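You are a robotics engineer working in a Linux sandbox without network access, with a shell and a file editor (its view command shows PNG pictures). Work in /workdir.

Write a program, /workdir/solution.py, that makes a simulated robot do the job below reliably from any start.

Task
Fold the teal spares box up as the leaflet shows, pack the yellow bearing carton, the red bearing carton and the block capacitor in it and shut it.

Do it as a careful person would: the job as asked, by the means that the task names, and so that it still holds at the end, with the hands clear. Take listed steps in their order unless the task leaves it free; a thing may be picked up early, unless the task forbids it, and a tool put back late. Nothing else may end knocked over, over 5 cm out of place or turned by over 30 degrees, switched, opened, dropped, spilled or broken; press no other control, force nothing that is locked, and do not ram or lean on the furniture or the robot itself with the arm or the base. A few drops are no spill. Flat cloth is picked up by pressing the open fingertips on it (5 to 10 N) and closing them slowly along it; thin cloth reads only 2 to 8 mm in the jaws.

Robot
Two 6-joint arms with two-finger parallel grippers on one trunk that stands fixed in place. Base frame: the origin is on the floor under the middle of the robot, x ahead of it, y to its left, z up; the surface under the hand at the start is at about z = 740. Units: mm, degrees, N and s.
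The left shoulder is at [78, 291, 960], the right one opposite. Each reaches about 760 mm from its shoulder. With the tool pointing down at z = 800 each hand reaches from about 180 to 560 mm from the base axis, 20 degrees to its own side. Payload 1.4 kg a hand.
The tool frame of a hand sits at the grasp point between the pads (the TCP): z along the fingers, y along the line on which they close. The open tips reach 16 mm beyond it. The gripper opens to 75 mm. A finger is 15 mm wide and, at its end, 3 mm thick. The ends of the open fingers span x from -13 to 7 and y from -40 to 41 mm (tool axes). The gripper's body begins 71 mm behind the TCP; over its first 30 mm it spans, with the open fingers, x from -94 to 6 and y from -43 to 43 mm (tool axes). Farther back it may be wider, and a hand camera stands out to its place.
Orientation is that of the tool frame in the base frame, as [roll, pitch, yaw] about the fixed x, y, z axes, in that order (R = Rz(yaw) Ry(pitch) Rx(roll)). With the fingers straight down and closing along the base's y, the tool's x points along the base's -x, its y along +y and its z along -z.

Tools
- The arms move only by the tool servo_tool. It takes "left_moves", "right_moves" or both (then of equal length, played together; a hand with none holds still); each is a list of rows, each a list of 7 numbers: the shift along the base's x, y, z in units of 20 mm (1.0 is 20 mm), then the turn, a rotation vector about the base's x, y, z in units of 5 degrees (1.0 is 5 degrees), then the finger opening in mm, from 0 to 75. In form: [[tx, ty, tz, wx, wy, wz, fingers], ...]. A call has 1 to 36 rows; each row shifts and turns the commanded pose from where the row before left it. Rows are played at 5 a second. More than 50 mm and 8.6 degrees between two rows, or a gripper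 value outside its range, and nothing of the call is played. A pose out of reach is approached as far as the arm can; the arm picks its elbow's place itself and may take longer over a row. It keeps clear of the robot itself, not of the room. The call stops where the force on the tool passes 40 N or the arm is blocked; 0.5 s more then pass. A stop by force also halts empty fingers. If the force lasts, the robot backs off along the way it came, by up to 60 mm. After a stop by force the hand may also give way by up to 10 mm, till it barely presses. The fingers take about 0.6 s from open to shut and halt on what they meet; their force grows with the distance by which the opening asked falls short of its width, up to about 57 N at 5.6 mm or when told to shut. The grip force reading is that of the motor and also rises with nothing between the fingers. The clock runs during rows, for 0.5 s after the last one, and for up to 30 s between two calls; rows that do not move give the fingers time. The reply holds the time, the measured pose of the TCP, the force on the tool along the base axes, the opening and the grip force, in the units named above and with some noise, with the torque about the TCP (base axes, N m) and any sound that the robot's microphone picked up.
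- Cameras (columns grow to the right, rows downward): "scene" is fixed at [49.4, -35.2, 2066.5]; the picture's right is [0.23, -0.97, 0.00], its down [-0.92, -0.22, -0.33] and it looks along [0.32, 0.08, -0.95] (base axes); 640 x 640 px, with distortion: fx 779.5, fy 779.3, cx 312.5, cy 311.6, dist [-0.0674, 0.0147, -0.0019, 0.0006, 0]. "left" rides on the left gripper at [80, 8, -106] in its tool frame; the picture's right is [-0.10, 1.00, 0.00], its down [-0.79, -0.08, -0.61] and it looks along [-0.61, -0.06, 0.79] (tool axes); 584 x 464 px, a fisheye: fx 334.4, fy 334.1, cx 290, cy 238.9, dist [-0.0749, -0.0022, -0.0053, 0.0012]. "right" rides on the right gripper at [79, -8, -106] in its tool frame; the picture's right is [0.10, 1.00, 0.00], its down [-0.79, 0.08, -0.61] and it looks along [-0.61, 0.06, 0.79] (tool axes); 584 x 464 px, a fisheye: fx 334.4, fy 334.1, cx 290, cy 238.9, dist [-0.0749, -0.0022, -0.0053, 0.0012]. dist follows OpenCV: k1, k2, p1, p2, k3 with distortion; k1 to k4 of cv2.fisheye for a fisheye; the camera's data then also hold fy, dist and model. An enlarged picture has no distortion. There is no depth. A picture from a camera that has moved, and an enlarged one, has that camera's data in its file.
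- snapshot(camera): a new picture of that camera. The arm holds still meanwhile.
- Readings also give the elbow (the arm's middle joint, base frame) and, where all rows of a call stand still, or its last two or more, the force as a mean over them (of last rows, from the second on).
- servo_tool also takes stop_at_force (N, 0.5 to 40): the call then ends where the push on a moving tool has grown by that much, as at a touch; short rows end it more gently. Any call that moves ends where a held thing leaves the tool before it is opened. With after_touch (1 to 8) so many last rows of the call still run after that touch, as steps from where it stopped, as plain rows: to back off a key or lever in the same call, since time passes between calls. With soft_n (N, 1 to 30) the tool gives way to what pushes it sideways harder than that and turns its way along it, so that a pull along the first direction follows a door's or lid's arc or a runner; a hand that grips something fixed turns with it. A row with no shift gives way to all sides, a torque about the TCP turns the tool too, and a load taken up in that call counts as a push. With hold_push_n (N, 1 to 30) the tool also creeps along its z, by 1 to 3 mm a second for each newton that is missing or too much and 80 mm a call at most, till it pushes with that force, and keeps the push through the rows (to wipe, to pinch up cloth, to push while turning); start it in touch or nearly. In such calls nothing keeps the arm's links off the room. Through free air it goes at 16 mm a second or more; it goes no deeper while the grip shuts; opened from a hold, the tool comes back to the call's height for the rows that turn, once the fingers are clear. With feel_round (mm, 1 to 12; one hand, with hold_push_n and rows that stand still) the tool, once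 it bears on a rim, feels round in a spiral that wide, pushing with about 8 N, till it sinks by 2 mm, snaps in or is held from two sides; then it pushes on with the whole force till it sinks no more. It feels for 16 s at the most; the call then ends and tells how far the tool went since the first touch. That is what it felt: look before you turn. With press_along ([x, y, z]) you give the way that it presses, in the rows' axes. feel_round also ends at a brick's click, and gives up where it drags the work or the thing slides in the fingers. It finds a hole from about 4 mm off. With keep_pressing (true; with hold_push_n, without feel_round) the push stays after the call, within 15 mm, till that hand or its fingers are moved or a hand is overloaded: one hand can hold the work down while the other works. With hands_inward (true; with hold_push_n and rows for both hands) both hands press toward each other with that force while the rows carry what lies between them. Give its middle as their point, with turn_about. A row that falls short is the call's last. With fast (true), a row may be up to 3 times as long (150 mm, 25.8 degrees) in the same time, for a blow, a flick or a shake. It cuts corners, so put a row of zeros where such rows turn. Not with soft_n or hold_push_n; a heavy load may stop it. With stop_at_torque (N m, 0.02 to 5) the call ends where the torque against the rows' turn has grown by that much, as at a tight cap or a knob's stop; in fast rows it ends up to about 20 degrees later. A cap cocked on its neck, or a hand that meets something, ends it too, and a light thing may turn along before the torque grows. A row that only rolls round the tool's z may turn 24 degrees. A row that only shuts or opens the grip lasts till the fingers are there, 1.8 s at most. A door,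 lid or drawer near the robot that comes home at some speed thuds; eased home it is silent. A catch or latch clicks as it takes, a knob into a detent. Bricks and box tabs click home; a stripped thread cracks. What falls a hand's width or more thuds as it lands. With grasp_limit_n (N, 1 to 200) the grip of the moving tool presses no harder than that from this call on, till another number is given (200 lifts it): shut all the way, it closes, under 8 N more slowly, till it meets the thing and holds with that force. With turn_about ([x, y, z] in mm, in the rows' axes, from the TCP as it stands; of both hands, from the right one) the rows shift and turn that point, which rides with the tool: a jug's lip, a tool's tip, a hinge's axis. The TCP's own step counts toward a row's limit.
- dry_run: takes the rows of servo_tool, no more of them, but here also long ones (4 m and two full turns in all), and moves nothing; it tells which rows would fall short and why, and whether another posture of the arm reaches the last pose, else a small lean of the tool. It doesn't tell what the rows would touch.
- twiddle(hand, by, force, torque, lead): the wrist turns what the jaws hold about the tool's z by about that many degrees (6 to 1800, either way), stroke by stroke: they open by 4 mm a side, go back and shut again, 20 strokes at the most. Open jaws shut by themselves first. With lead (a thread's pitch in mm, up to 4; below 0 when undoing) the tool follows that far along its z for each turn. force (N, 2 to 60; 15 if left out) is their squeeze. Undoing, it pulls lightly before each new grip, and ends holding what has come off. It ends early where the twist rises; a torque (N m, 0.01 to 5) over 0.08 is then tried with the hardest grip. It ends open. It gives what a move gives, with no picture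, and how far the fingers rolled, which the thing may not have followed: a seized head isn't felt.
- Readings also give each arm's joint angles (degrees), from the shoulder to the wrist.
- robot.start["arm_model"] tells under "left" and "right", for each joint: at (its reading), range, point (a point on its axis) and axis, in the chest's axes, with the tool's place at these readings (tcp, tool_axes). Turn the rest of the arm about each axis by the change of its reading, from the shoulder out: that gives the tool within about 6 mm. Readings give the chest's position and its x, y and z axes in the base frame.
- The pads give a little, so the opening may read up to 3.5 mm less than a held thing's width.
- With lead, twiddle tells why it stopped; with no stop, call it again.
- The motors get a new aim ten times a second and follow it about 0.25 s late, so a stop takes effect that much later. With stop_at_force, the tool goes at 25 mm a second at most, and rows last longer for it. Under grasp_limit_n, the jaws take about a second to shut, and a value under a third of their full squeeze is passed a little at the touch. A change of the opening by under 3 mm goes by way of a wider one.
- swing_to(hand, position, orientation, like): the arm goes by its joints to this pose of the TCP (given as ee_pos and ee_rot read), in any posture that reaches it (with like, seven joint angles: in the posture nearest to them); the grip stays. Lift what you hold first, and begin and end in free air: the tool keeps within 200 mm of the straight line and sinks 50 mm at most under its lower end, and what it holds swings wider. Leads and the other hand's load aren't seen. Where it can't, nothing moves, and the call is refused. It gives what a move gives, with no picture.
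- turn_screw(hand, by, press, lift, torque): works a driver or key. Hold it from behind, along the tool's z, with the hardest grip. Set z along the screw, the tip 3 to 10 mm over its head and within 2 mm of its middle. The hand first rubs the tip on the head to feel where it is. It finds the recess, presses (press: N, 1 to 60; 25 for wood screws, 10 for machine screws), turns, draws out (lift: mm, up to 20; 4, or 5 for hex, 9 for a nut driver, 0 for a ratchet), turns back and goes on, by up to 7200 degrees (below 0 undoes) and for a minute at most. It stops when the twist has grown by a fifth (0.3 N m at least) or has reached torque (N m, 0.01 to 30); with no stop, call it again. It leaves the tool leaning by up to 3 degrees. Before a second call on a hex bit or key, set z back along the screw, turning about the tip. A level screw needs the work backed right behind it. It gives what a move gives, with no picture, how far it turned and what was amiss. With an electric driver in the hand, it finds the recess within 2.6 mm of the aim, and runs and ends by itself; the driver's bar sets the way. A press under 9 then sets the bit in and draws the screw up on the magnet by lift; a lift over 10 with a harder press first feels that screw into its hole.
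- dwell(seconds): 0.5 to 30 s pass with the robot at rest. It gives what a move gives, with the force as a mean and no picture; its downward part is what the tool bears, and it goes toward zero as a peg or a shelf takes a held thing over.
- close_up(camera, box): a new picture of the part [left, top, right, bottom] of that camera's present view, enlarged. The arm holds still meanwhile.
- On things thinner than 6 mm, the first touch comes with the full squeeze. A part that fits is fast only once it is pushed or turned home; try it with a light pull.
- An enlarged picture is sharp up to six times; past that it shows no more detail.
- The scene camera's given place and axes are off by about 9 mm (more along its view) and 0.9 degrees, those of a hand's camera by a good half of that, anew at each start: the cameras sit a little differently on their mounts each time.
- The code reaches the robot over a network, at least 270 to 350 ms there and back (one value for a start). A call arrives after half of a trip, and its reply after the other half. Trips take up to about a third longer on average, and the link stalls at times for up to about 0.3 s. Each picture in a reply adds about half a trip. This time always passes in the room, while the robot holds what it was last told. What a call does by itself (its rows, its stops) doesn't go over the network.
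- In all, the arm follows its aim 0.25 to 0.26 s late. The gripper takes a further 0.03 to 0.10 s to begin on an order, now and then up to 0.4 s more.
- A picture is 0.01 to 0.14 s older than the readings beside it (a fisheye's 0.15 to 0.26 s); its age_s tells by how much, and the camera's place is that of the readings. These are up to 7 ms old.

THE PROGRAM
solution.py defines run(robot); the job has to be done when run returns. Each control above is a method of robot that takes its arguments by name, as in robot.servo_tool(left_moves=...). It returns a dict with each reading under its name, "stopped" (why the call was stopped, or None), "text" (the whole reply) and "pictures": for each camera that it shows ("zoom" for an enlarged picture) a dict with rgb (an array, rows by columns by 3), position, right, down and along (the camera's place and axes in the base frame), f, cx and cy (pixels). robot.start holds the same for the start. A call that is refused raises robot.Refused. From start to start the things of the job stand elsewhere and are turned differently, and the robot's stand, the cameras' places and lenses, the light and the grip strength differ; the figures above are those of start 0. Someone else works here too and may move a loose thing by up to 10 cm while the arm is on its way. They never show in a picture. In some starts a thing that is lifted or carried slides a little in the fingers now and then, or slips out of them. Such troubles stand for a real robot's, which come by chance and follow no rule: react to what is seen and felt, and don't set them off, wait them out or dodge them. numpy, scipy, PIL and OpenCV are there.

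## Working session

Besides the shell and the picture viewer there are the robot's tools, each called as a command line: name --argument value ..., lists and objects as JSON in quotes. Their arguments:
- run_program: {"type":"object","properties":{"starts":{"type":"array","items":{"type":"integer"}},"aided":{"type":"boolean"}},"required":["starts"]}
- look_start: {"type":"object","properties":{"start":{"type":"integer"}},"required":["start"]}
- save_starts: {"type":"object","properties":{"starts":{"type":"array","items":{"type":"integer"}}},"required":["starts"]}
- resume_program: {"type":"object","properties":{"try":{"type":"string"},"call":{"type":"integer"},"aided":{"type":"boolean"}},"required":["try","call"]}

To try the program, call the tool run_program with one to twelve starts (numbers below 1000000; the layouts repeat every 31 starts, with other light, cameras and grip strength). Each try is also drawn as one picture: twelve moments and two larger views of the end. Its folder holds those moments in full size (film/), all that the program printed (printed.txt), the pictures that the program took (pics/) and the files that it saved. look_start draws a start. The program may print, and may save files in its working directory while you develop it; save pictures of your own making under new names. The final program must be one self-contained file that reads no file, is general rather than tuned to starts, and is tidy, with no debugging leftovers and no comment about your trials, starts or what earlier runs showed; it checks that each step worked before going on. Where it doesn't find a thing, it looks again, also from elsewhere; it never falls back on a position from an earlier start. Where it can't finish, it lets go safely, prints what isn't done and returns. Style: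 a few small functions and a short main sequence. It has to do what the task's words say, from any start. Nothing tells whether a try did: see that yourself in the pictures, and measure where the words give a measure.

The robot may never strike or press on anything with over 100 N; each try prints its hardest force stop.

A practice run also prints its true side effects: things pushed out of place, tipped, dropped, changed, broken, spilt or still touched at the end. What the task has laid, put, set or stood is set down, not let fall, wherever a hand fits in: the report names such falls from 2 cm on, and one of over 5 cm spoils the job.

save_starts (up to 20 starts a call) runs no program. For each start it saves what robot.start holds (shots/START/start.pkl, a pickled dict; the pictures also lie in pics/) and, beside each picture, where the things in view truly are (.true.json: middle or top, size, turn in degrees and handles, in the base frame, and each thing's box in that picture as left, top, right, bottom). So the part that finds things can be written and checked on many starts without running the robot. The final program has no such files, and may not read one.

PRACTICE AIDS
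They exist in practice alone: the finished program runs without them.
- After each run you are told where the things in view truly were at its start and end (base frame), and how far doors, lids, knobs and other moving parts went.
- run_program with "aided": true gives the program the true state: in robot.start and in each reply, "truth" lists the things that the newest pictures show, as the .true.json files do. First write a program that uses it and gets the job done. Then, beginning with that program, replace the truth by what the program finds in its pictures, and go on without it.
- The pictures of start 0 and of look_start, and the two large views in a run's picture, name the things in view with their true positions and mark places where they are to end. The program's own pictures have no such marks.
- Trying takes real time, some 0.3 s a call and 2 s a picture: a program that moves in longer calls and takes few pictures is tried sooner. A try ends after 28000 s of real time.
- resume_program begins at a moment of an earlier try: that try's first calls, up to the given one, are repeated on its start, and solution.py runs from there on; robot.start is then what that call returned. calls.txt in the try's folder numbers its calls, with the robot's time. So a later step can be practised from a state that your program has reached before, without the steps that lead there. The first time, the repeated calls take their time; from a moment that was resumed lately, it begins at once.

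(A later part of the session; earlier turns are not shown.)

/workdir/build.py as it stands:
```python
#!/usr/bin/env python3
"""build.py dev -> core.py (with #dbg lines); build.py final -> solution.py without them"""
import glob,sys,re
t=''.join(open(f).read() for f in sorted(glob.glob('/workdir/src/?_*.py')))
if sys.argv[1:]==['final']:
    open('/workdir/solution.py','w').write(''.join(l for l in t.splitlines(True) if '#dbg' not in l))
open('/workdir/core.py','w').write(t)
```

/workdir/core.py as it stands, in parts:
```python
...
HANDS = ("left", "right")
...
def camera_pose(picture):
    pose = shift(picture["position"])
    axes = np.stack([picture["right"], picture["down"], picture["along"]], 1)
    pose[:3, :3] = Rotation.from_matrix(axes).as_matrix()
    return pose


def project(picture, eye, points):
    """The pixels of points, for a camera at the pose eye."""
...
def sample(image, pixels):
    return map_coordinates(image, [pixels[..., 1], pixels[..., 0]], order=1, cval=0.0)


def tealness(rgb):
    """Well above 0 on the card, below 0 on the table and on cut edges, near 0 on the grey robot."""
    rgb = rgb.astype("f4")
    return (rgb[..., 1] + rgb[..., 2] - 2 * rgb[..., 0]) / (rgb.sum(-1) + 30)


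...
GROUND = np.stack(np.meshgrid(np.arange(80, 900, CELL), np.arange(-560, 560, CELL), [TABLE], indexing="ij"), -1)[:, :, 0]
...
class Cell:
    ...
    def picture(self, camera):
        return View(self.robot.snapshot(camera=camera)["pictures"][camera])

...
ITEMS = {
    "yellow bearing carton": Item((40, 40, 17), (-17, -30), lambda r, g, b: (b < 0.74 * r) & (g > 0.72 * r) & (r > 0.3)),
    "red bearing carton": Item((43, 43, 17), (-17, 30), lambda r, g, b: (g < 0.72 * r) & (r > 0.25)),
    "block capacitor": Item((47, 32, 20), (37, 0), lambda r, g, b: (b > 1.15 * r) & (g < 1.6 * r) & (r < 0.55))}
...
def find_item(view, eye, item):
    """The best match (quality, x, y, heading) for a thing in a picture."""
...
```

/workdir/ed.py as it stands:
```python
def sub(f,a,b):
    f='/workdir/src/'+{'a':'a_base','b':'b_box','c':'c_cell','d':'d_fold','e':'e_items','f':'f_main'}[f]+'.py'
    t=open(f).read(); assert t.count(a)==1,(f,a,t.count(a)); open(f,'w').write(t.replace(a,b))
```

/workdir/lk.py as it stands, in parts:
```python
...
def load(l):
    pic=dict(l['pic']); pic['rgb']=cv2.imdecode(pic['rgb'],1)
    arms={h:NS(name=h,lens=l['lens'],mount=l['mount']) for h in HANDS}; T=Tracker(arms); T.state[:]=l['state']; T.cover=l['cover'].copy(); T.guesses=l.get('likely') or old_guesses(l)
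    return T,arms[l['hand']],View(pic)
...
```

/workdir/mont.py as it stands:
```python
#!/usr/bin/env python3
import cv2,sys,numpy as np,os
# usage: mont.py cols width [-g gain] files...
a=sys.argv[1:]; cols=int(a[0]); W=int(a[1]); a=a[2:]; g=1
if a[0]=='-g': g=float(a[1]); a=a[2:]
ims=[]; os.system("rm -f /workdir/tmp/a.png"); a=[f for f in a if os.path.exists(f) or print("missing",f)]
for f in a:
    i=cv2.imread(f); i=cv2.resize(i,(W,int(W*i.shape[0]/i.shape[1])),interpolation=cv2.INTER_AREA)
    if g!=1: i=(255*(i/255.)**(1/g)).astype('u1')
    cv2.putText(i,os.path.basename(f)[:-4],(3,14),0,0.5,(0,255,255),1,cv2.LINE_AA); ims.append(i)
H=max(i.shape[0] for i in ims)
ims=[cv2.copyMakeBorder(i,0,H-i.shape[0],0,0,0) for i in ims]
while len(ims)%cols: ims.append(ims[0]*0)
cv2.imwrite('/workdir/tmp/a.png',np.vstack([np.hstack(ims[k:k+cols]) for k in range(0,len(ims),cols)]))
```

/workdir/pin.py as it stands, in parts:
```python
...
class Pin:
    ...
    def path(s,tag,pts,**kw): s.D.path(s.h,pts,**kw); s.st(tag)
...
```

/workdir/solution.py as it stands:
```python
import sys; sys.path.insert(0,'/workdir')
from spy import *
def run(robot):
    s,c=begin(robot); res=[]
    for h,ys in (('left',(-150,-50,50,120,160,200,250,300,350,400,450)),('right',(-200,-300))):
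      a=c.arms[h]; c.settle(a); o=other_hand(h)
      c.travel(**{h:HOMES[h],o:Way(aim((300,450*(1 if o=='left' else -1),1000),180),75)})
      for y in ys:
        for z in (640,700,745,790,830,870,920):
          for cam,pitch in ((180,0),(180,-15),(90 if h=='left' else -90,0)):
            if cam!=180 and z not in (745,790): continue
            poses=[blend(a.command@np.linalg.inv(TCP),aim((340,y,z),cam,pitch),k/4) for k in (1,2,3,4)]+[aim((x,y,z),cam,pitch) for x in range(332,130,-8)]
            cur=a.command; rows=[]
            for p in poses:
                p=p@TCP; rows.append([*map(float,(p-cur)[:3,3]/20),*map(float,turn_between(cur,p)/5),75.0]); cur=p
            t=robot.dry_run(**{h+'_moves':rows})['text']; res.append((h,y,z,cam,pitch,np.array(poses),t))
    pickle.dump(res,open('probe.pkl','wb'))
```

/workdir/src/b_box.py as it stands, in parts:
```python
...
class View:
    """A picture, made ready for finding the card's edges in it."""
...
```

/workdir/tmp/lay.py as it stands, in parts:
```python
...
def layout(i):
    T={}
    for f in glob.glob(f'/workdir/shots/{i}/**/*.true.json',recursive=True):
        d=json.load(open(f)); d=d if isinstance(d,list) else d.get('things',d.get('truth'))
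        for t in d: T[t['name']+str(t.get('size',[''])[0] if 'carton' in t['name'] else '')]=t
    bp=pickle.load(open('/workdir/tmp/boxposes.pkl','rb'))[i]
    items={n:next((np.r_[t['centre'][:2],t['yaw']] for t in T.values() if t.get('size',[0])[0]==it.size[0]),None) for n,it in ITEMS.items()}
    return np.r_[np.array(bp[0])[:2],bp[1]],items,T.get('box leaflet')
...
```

```bash
cd /workdir; R=runs/039_start80/pics; ./mont.py 3 500 $R/005_zoom.png $R/008_zoom.png $R/016_zoom.png runs/039_start87/pics/005_zoom.png runs/039_start87/pics/008_zoom.png $R/010_right.png
```

```text
missing runs/039_start87/pics/008_zoom.png
```

View /workdir/tmp/a.png

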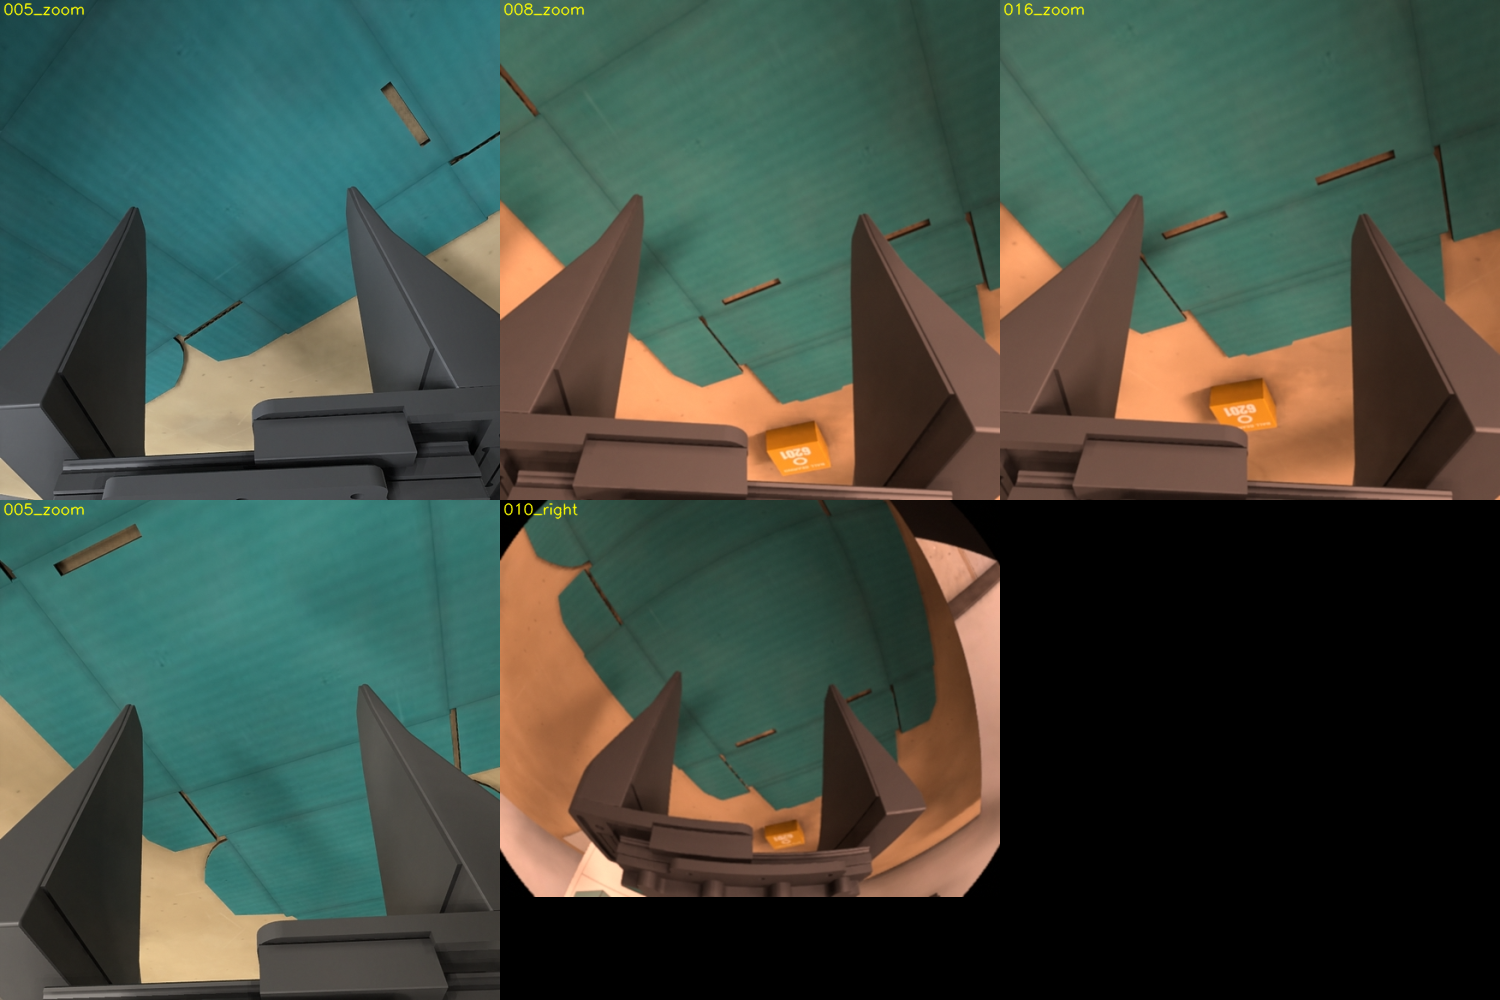

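```bash
cd /workdir; cat > tmp/wb.py <<'E'
import sys,glob,pickle; sys.path.insert(0,'/workdir')
from spy import *
rows=[]
for d in sorted(glob.glob('shots/*/start.pkl')):
    s=pickle.load(open(d,'rb'))
    for h in HANDS:
        rgb=s['pictures'][h]['rgb']; g=np.median(rgb[375:400,240:340].reshape(-1,3),0); t=tealness(rgb)
        rows.append((d.split('/')[1]+h[0],g,g/g.mean(),np.median(t[t>0.15]) if (t>0.15).sum()>500 else np.nan))
for r in ['039_start80']:
    for h in HANDS:
        rgb=cv2.imread(f'runs/{r}/pics/000_{h}.png')[...,::-1]; g=np.median(rgb[375:400,240:340].reshape(-1,3),0); t=tealness(rgb)
        rows.append((r+h[0],g,g/g.mean(),np.median(t[t>0.15])))
rows.sort(key=lambda r:r[2][0]/r[2][2])
for r in rows[:5]+rows[30:33]+rows[-8:]: print(r[0],r[1],np.round(r[2],2).tolist(),round(r[3],2))
ims=[]
for k in (0,1,2,3,4,5):
    s=pickle.load(open(f'shots/{k}/start.pkl','rb')); im=s['pictures'][HANDS[k%2]]['rgb'][...,::-1].copy(); cv2.rectangle(im,(240,375),(340,400),(0,0,255)); ims.append(im)
cv2.imwrite('tmp/a.png',np.vstack([np.hstack(ims[:3]),np.hstack(ims[3:])]))
E
python3 tmp/wb.py; cat tmp/evl.time
```

```text
24l [47. 76. 71.] [0.73, 1.18, 1.1] 0.37
21l [ 83. 111. 105.] [0.83, 1.11, 1.05] 0.43
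27l [ 78. 111.  98.] [0.82, 1.16, 1.02] 0.37
10l [71. 93. 89.] [0.84, 1.1, 1.06] 0.42
22l [ 88. 113. 110.] [0.85, 1.09, 1.06] 0.41
16l [44. 44. 41.] [1.02, 1.02, 0.95] 0.4
2l [123.5 127.5 115. ] [1.01, 1.05, 0.94] 0.35
25r [71. 71. 66.] [1.02, 1.02, 0.95] 0.39
9r [116. 106.  96.] [1.09, 1.0, 0.91] 0.36
17l [118. 107.  97.] [1.1, 1.0, 0.9] 0.38
18l [127.5 125.  104.5] [1.07, 1.05, 0.88] 0.37
29l [134. 118. 101.] [1.14, 1.0, 0.86] 0.34
12r [123. 117.  92.] [1.11, 1.06, 0.83] 0.41
0l [157. 142. 117.] [1.13, 1.02, 0.84] 0.37
19l [135. 129.  99.] [1.12, 1.07, 0.82] 0.41
039_start80r [119.5  79.   57. ] [1.4, 0.93, 0.67] 0.2
```

View /workdir/tmp/a.png

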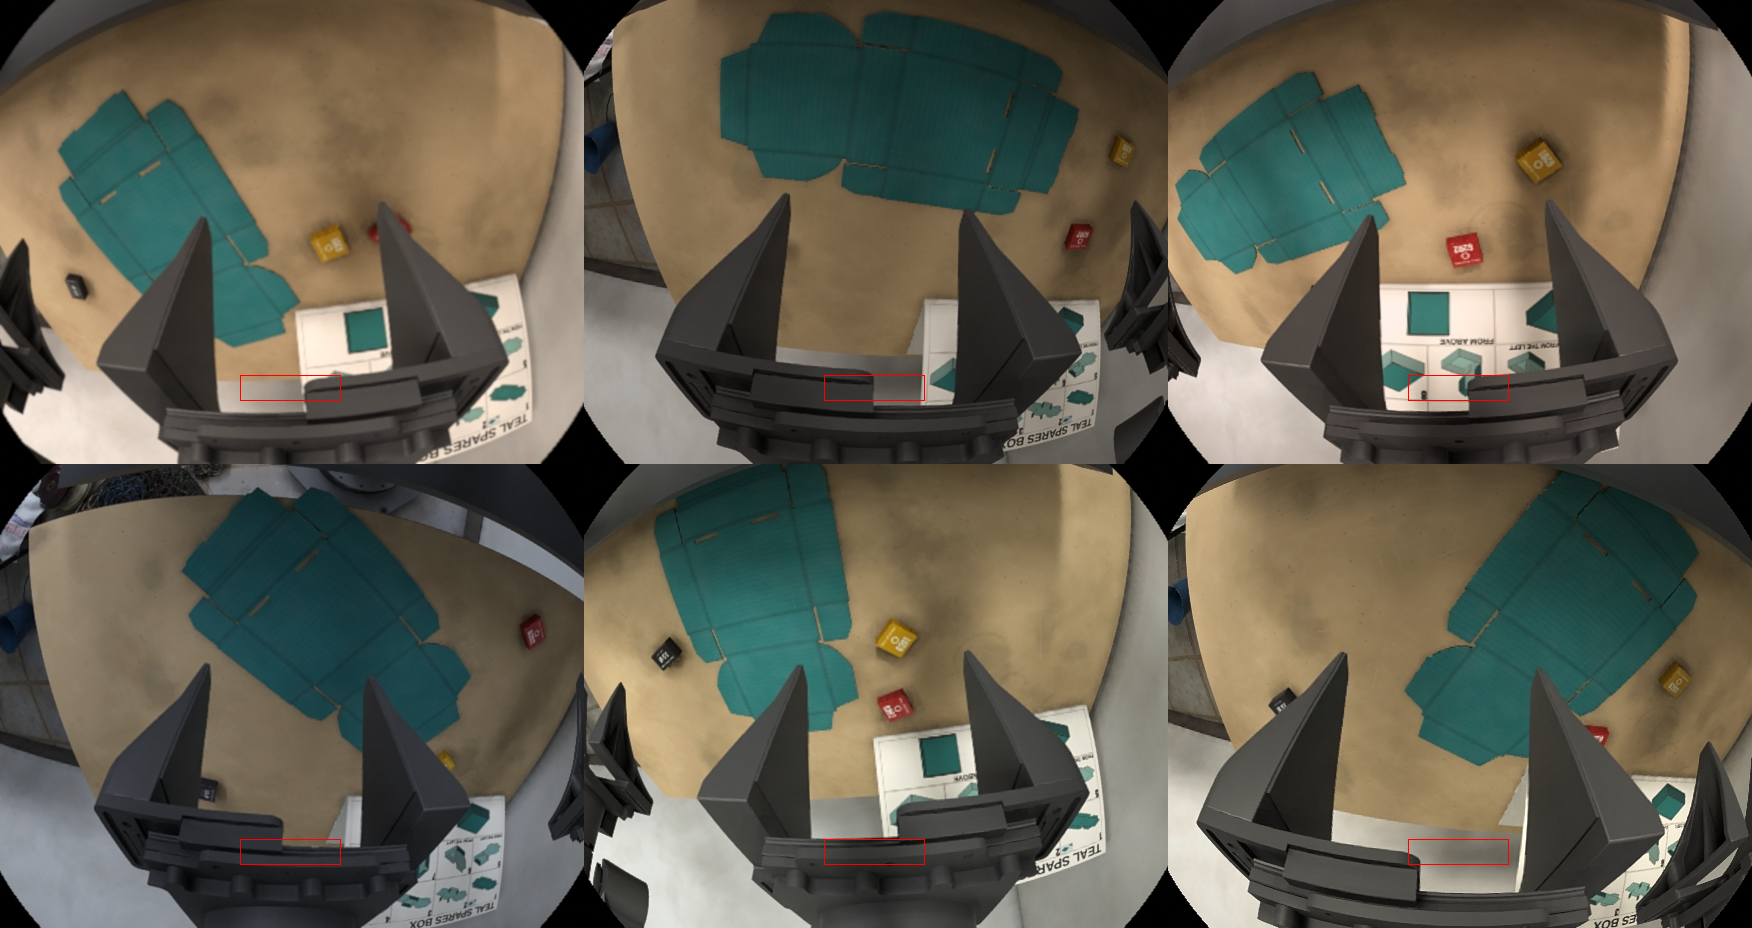

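```bash
cd /workdir; cat > tmp/wb.py <<'E'
import sys,glob,pickle; sys.path.insert(0,'/workdir')
from spy import *
def body(rgb): g=np.median(rgb[445:462,260:320].reshape(-1,3),0); return np.round(g/g.mean(),2)
rows=[]
for d in sorted(glob.glob('shots/*/start.pkl')):
    s=pickle.load(open(d,'rb'))
    for h in HANDS:
        rgb=s['pictures'][h]['rgb']; t=tealness(rgb); rows.append((d.split('/')[1]+h[0],body(rgb),np.median(t[t>0.15])))
rows.sort(key=lambda r:r[1][0]/r[1][2])
for r in rows[:3]+rows[30:32]+rows[-4:]: print(r[0],r[1].tolist(),round(r[2],2))
for r in sorted(glob.glob('runs/039*')):
    for h in HANDS:
        fs=sorted(glob.glob(f'{r}/pics/*_{h}.png')); fs=fs[:2]+fs[2::max(1,len(fs)//4)]
        print(r[-2:],h[0],*[(lambda b:f'{b[0]:.2f}/{b[2]:.2f}')(body(cv2.imread(x)[...,::-1])) for x in fs])
E
python3 tmp/wb.py; cat tmp/evl.time; wc -l tmp/evl.txt
```

```text
3l [0.93, 0.98, 1.09] 0.44
3r [0.93, 0.98, 1.09] 0.43
30l [0.94, 0.99, 1.06] 0.42
16l [1.01, 1.01, 0.98] 0.4
17r [1.01, 1.01, 0.98] 0.38
9l [1.08, 1.0, 0.92] 0.36
18r [1.07, 1.03, 0.9] 0.35
2l [1.11, 0.99, 0.9] 0.35
29l [1.11, 0.99, 0.9] 0.34
62 l 1.06/0.94 1.06/0.95 1.06/0.95 1.07/0.94 1.05/0.95 1.09/0.92
62 r 1.02/0.98 1.00/1.00 1.01/0.99 1.02/0.98 1.01/0.98 0.99/1.02
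70 l 0.94/1.04 0.93/1.04 0.93/1.03 0.94/1.05 0.93/1.07 0.93/1.06
70 r 0.99/0.99 0.99/0.99 1.00/1.00 0.99/1.01 1.02/0.97 1.00/1.00
71 l 0.99/1.02 0.98/1.03 1.00/1.00 0.99/1.02 1.00/1.02 1.00/1.00 0.99/1.02
71 r 0.98/1.05 0.97/1.03 0.98/1.04 0.97/1.05 0.97/1.05 0.97/1.05
75 l 0.99/1.02 0.97/1.02 0.98/1.01 0.96/1.02 0.97/1.04 0.97/1.01
75 r 1.04/0.95 1.05/0.95 1.05/0.95 1.09/0.93 1.07/0.93 1.05/0.95 1.04/0.95
80 l 0.98/1.02 0.97/1.04
80 r 1.31/0.77 1.31/0.78 1.32/0.77 1.32/0.76 1.31/0.77
84 l 1.07/0.92 1.06/0.94 1.05/0.94 1.07/0.93 1.05/0.96 1.05/0.94
84 r 0.96/1.04 0.96/1.04 0.96/1.04 0.97/1.03 0.97/1.03 0.96/1.04
85 l 1.05/0.95 1.11/0.88 1.07/0.91 1.05/0.93 1.07/0.91 1.09/0.89
85 r 1.07/0.95 1.08/0.93 1.07/0.94 1.07/0.95 1.07/0.95 1.08/0.94
87 l 1.06/0.94 1.05/0.95 1.07/0.93 1.07/0.94 1.07/0.91 1.07/0.93
87 r 1.09/0.91 1.11/0.88 1.12/0.86 1.11/0.89 1.14/0.86 1.08/0.92 1.11/0.89
64 tmp/evl.txt
```

```bash
cd /workdir; cat > tmp/wb.py <<'E'
import sys,glob,pickle,json; sys.path.insert(0,'/workdir')
from spy import *
def body(rgb): g=np.median(rgb[445:462,260:320].reshape(-1,3),0); return g/g.mean()
def table(p):
    px=project(p,camera_pose(p),GROUND[50:125,40:240]); rgb=np.stack([sample(p['rgb'][...,k].astype('f4'),px) for k in range(3)],-1).reshape(-1,3)
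    rgb=rgb[rgb.min(1)>5]; b=rgb.sum(1); lo,hi=np.percentile(b,[60,85]); g=np.median(rgb[(b>=lo)&(b<=hi)],0); return g/g.mean()
rows=[];sc=[]
P=[(d.split('/')[1],pickle.load(open(d,'rb'))['pictures']) for d in sorted(glob.glob('shots/*/start.pkl'))]
for r in sorted(glob.glob('runs/039*')):
    P.append((r[-2:],{c:{**json.load(open(f'{r}/pics/000_{c}.json')),'rgb':cv2.imread(f'{r}/pics/000_{c}.png')[...,::-1]} for c in ('left','right','scene')}))
for n,p in P:
    for h in HANDS:
        q=table(p[h])/body(p[h]['rgb']); rows.append((n+h[0],q/q.mean()))
    sc.append((n,table(p['scene'])))
for rows in (rows,sc):
    rows.sort(key=lambda r:r[1][0]/r[1][2]); print([(r[0],np.round(r[1],2).tolist()) for r in rows[:3]+rows[len(rows)//2:][:2]+rows[-3:]])
E
python3 tmp/wb.py; cat tmp/evl.time; wc -l tmp/evl.txt
```

```text
[('2l', [1.13, 1.04, 0.84]), ('2r', [1.14, 1.02, 0.84]), ('84l', [1.15, 1.02, 0.83]), ('0r', [1.19, 1.03, 0.78]), ('7r', [1.19, 1.03, 0.78]), ('15r', [1.21, 1.04, 0.75]), ('3r', [1.22, 1.03, 0.75]), ('17r', [1.23, 1.04, 0.73])]
[('75', [1.059999942779541, 1.0099999904632568, 0.9399999976158142]), ('0', [1.0399999618530273, 1.059999942779541, 0.8999999761581421]), ('14', [1.0700000524520874, 1.0199999809265137, 0.8999999761581421]), ('15', [1.1799999475479126, 1.0299999713897705, 0.7799999713897705]), ('23', [1.2000000476837158, 1.0199999809265137, 0.7900000214576721]), ('62', [1.25, 1.0199999809265137, 0.7300000190734863]), ('1', [1.2599999904632568, 1.0199999809265137, 0.7200000286102295]), ('87', [1.2799999713897705, 1.0199999809265137, 0.699999988079071])]
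64 tmp/evl.txt
```

```bash
cd /workdir; grep -h first runs/039_start*/out.txt | cut -c1-120; grep -E "spot block|move block" runs/039_start87/out.txt | head; cat tmp/evl.txt | grep -E "REJ|=" | cut -c1-170; cat tmp/evl.time
```

```text
0 0s    first yellow bearing carton 91.4 [476.4 220.7 114.0] [488 198 748 19 0]
0 0s    first red bearing carton 96.7 [505.6 276.4 45.0] [477 281 748 140 0]
0 0s    first block capacitor 0 [0.0 0.0 0.0] [535 -254 750 168 0]
0 0s    first yellow bearing carton 92.9 [471.1 227.4 78.0] [505 255 748 77 0]
0 0s    first red bearing carton 90.8 [584.4 17.5 120.0] [604 102 748 28 0]
0 0s    first block capacitor 73.9 [385.2 -381.5 78.0] [397 -317 750 100 0]
0 0s    first yellow bearing carton 89.0 [218.6 192.4 3.0] [220 192 748 91 0]
0 0s    first red bearing carton 79.2 [493.2 126.9 33.0] [538 162 748 14 0]
0 0s    first block capacitor 75.5 [439.7 -478.3 9.0] [430 -473 750 19 0]
0 0s    first yellow bearing carton 85.4 [664.7 289.1 117.0] [650 260 748 28 0]
0 0s    first red bearing carton 97.0 [400.2 235.9 6.0] [395 227 748 6 0]
0 0s    first block capacitor 75.0 [453.9 -255.4 117.0] [459 -247 750 117 0]
0 0s    first yellow bearing carton 94.8 [464.3 176.7 162.0] [475 174 748 159 0]
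0 0s    first red bearing carton 91.9 [582.6 110.4 9.0] [595 101 748 10 0]
0 0s    first block capacitor 58.2 [766.0 -240.4 6.0] [723 -255 750 32 0]
0 0s    first yellow bearing carton 93.0 [279.1 317.6 30.0] [335 324 748 118 0]
0 0s    first red bearing carton 88.2 [465.9 434.1 54.0] [542 443 748 139 0]
0 0s    first block capacitor 81.4 [268.2 -220.3 144.0] [280 -210 750 137 0]
0 0s    first yellow bearing carton 92.0 [289.7 79.6 54.0] [292 85 748 57 0]
0 0s    first red bearing carton 92.9 [395.9 74.8 126.0] [400 79 748 33 0]
0 0s    first block capacitor 71.0 [443.7 -404.5 15.0] [462 -390 750 5 0]
0 0s    first yellow bearing carton 95.6 [590.5 191.0 129.0] [606 188 748 129 0]
0 0s    first red bearing carton 96.7 [498.4 227.9 168.0] [510 224 748 77 0]
0 0s    first block capacitor 80.2 [183.6 -450.7 108.0] [733 -196 750 12 0]
039_62:154l ok 149 0.3 [6] s2 d[-4 -0 0] 0.6s lbe=-5/-13(-5)
039_62:189l ok 166 0.1 [4] s1 d[-1 1 1] 0.4s rbe=0/88(0)
039_62:202r ok 126 0.0 [3] s2 d[-2 -1 1] 0.4s rs=85/76(85)
039_62:218l ok 106 0.5 [19, 102] s5 d[-1 -3 1] 1.9s rs=115/76(76)
039_62:275r ok 99 0.0 [2] s2 d[-2 0 0] 0.5s fw=0/90(0) wt=0/79(0) iw=14/100(14)
039_62:283l ok 106 0.0 [12] s11 d[-2 -1 1] 0.5s fw=0/90(0) wt=0/79(0) iw=14/100(14)
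039_62:286r ok 128 0.0 [1] s1 d[-2 -1 1] 0.4s fw=0/90(0) wt=0/79(0) iw=14/100(14)
039_62:304r ok 148 0.0 [2] s1 d[-2 -0 1] 0.5s fw=0/90(0) wt=0/79(0) iw=14/100(14)
039_62:307r ok 110 0.0 [1] s1 d[-2 1 1] 0.5s fw=0/90(0) wt=0/79(0) iw=14/100(14)
039_62:315l ok 84 0.0 [3] s3 d[-3 -1 1] 0.5s fw=0/90(0) wt=0/80(0) iw=14/100(14)
039_62:318r ok 140 0.0 [3] s3 d[-1 0 1] 0.5s fw=0/90(0) wt=0/80(0) iw=14/100(14)
039_62:334r ok 149 0.0 [1] s1 d[-1 2 1] 1.0s fw=0/90(0) wt=0/80(0) iw=14/100(14)
039_62:336r ok 166 0.0 [1] s1 d[-1 2 1] 0.9s fw=0/90(0) wt=0/80(0) iw=14/100(14)
039_62:344l ok 107 0.1 [5] s3 d[1 1 1] 0.8s fw=0/90(0) wt=0/80(0) iw=14/100(14)
039_62:347r ok 150 0.0 [2] s2 d[-2 2 0] 0.8s fw=0/90(0) wt=0/80(0) iw=14/100(14)
039_62:349r ok 168 0.1 [2] s1 d[-1 3 1] 0.7s fw=0/90(0) wt=0/80(0) iw=14/100(14) flap=0/12(0)
039_62:357l ok 106 0.1 [5] s2 d[1 1 1] 0.5s fw=0/90(0) wt=0/80(0) iw=14/100(14)
039_62:360r ok 151 0.0 [3] s3 d[-2 2 0] 0.9s fw=0/90(0) wt=0/80(0) iw=14/100(14)
039_62:362r ok 173 0.0 [1] s1 d[-2 2 0] 0.4s fw=0/90(0) wt=0/80(0) iw=14/100(14)
039_62:370l ok 105 0.1 [7] s5 d[1 2 0] 0.4s fw=0/90(0) wt=0/80(0) iw=14/100(14)
039_62:373r ok 150 0.0 [6] s5 d[-2 3 0] 0.5s fw=0/90(0) wt=0/80(0) iw=14/100(14)
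039_62:375l ok 113 0.1 [5] s3 d[1 1 0] 0.7s fw=0/90(0) wt=0/80(0) iw=14/100(14)
```

```bash
cd /workdir; cat > tmp/e2.py <<'E'
import sys; sys.path.insert(0,'/workdir')
from ed import sub
sub('b','''def search_box(views, shape, turns):''','''def colour_gains(picture):
    """The gains that take a camera's colour cast off, judged by the table: the brightest of what lies before the robot."""
    pixels = project(picture, camera_pose(picture), GROUND[50:125, 40:240].reshape(-1, 3))
    rgb = np.stack([sample(picture["rgb"][..., colour].astype("f4"), pixels) for colour in range(3)], 1)
    rgb = rgb[rgb.min(1) > 5]
    table = np.median(rgb[rgb.sum(1).argsort()][len(rgb) * 60 // 100:len(rgb) * 85 // 100], 0)
    return TABLE_COLOUR * table.mean() / table


def balanced(picture, gains):
    return {**picture, "rgb": np.clip(np.rint(picture["rgb"] * gains), 0, 255).astype("u1")}


def search_box(views, shape, turns):''')
sub('b','''CELL = 4.0
''','''TABLE_COLOUR = np.array([1.19, 1.03, 0.78])
CELL = 4.0
''')
E
python3 tmp/e2.py; ./build.py; cat > tmp/fp.py <<'E'
import sys,glob,pickle,json; sys.path.insert(0,'/workdir')
from spy import *
r='runs/039_start87'; ims=[]
for c in ('left','right','scene'):
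    p={**json.load(open(f'{r}/pics/000_{c}.json')),'rgb':cv2.imread(f'{r}/pics/000_{c}.png')[...,::-1]}; p=balanced(p,colour_gains(p))
    m=find_item(View(p),camera_pose(p),ITEMS['block capacitor']); print(c,m)
    im=p['rgb'][:464,:584,::-1].copy(); q=project(p,camera_pose(p),np.array([m[1],m[2],750.])); cv2.circle(im,tuple(map(int,q)),20,(0,0,255)); ims.append(im)
cv2.imwrite('tmp/a.png',np.hstack(ims))
sys.path.insert(0,'tmp'); from lay import layout
A=np.array([[v[:2] for v in (layout(i)[1].values())] for i in range(31)]); print(A.min(0),A.max(0)); print(np.sort(A[...,0].ravel())[:8])
E
python3 tmp/fp.py
```

```text
left (0, 0, 0, 0)
right (0, 0, 0, 0)
scene (0.7980994179049242, np.float64(747.040673514446), np.float64(-183.9926592993835), np.float64(21.0))
[[ 217.   -6.]
 [ 298.   52.]
 [ 240. -473.]] [[650. 452.]
 [604. 443.]
 [733. -86.]]
[217. 220. 240. 244. 273. 275. 280. 284.]
```

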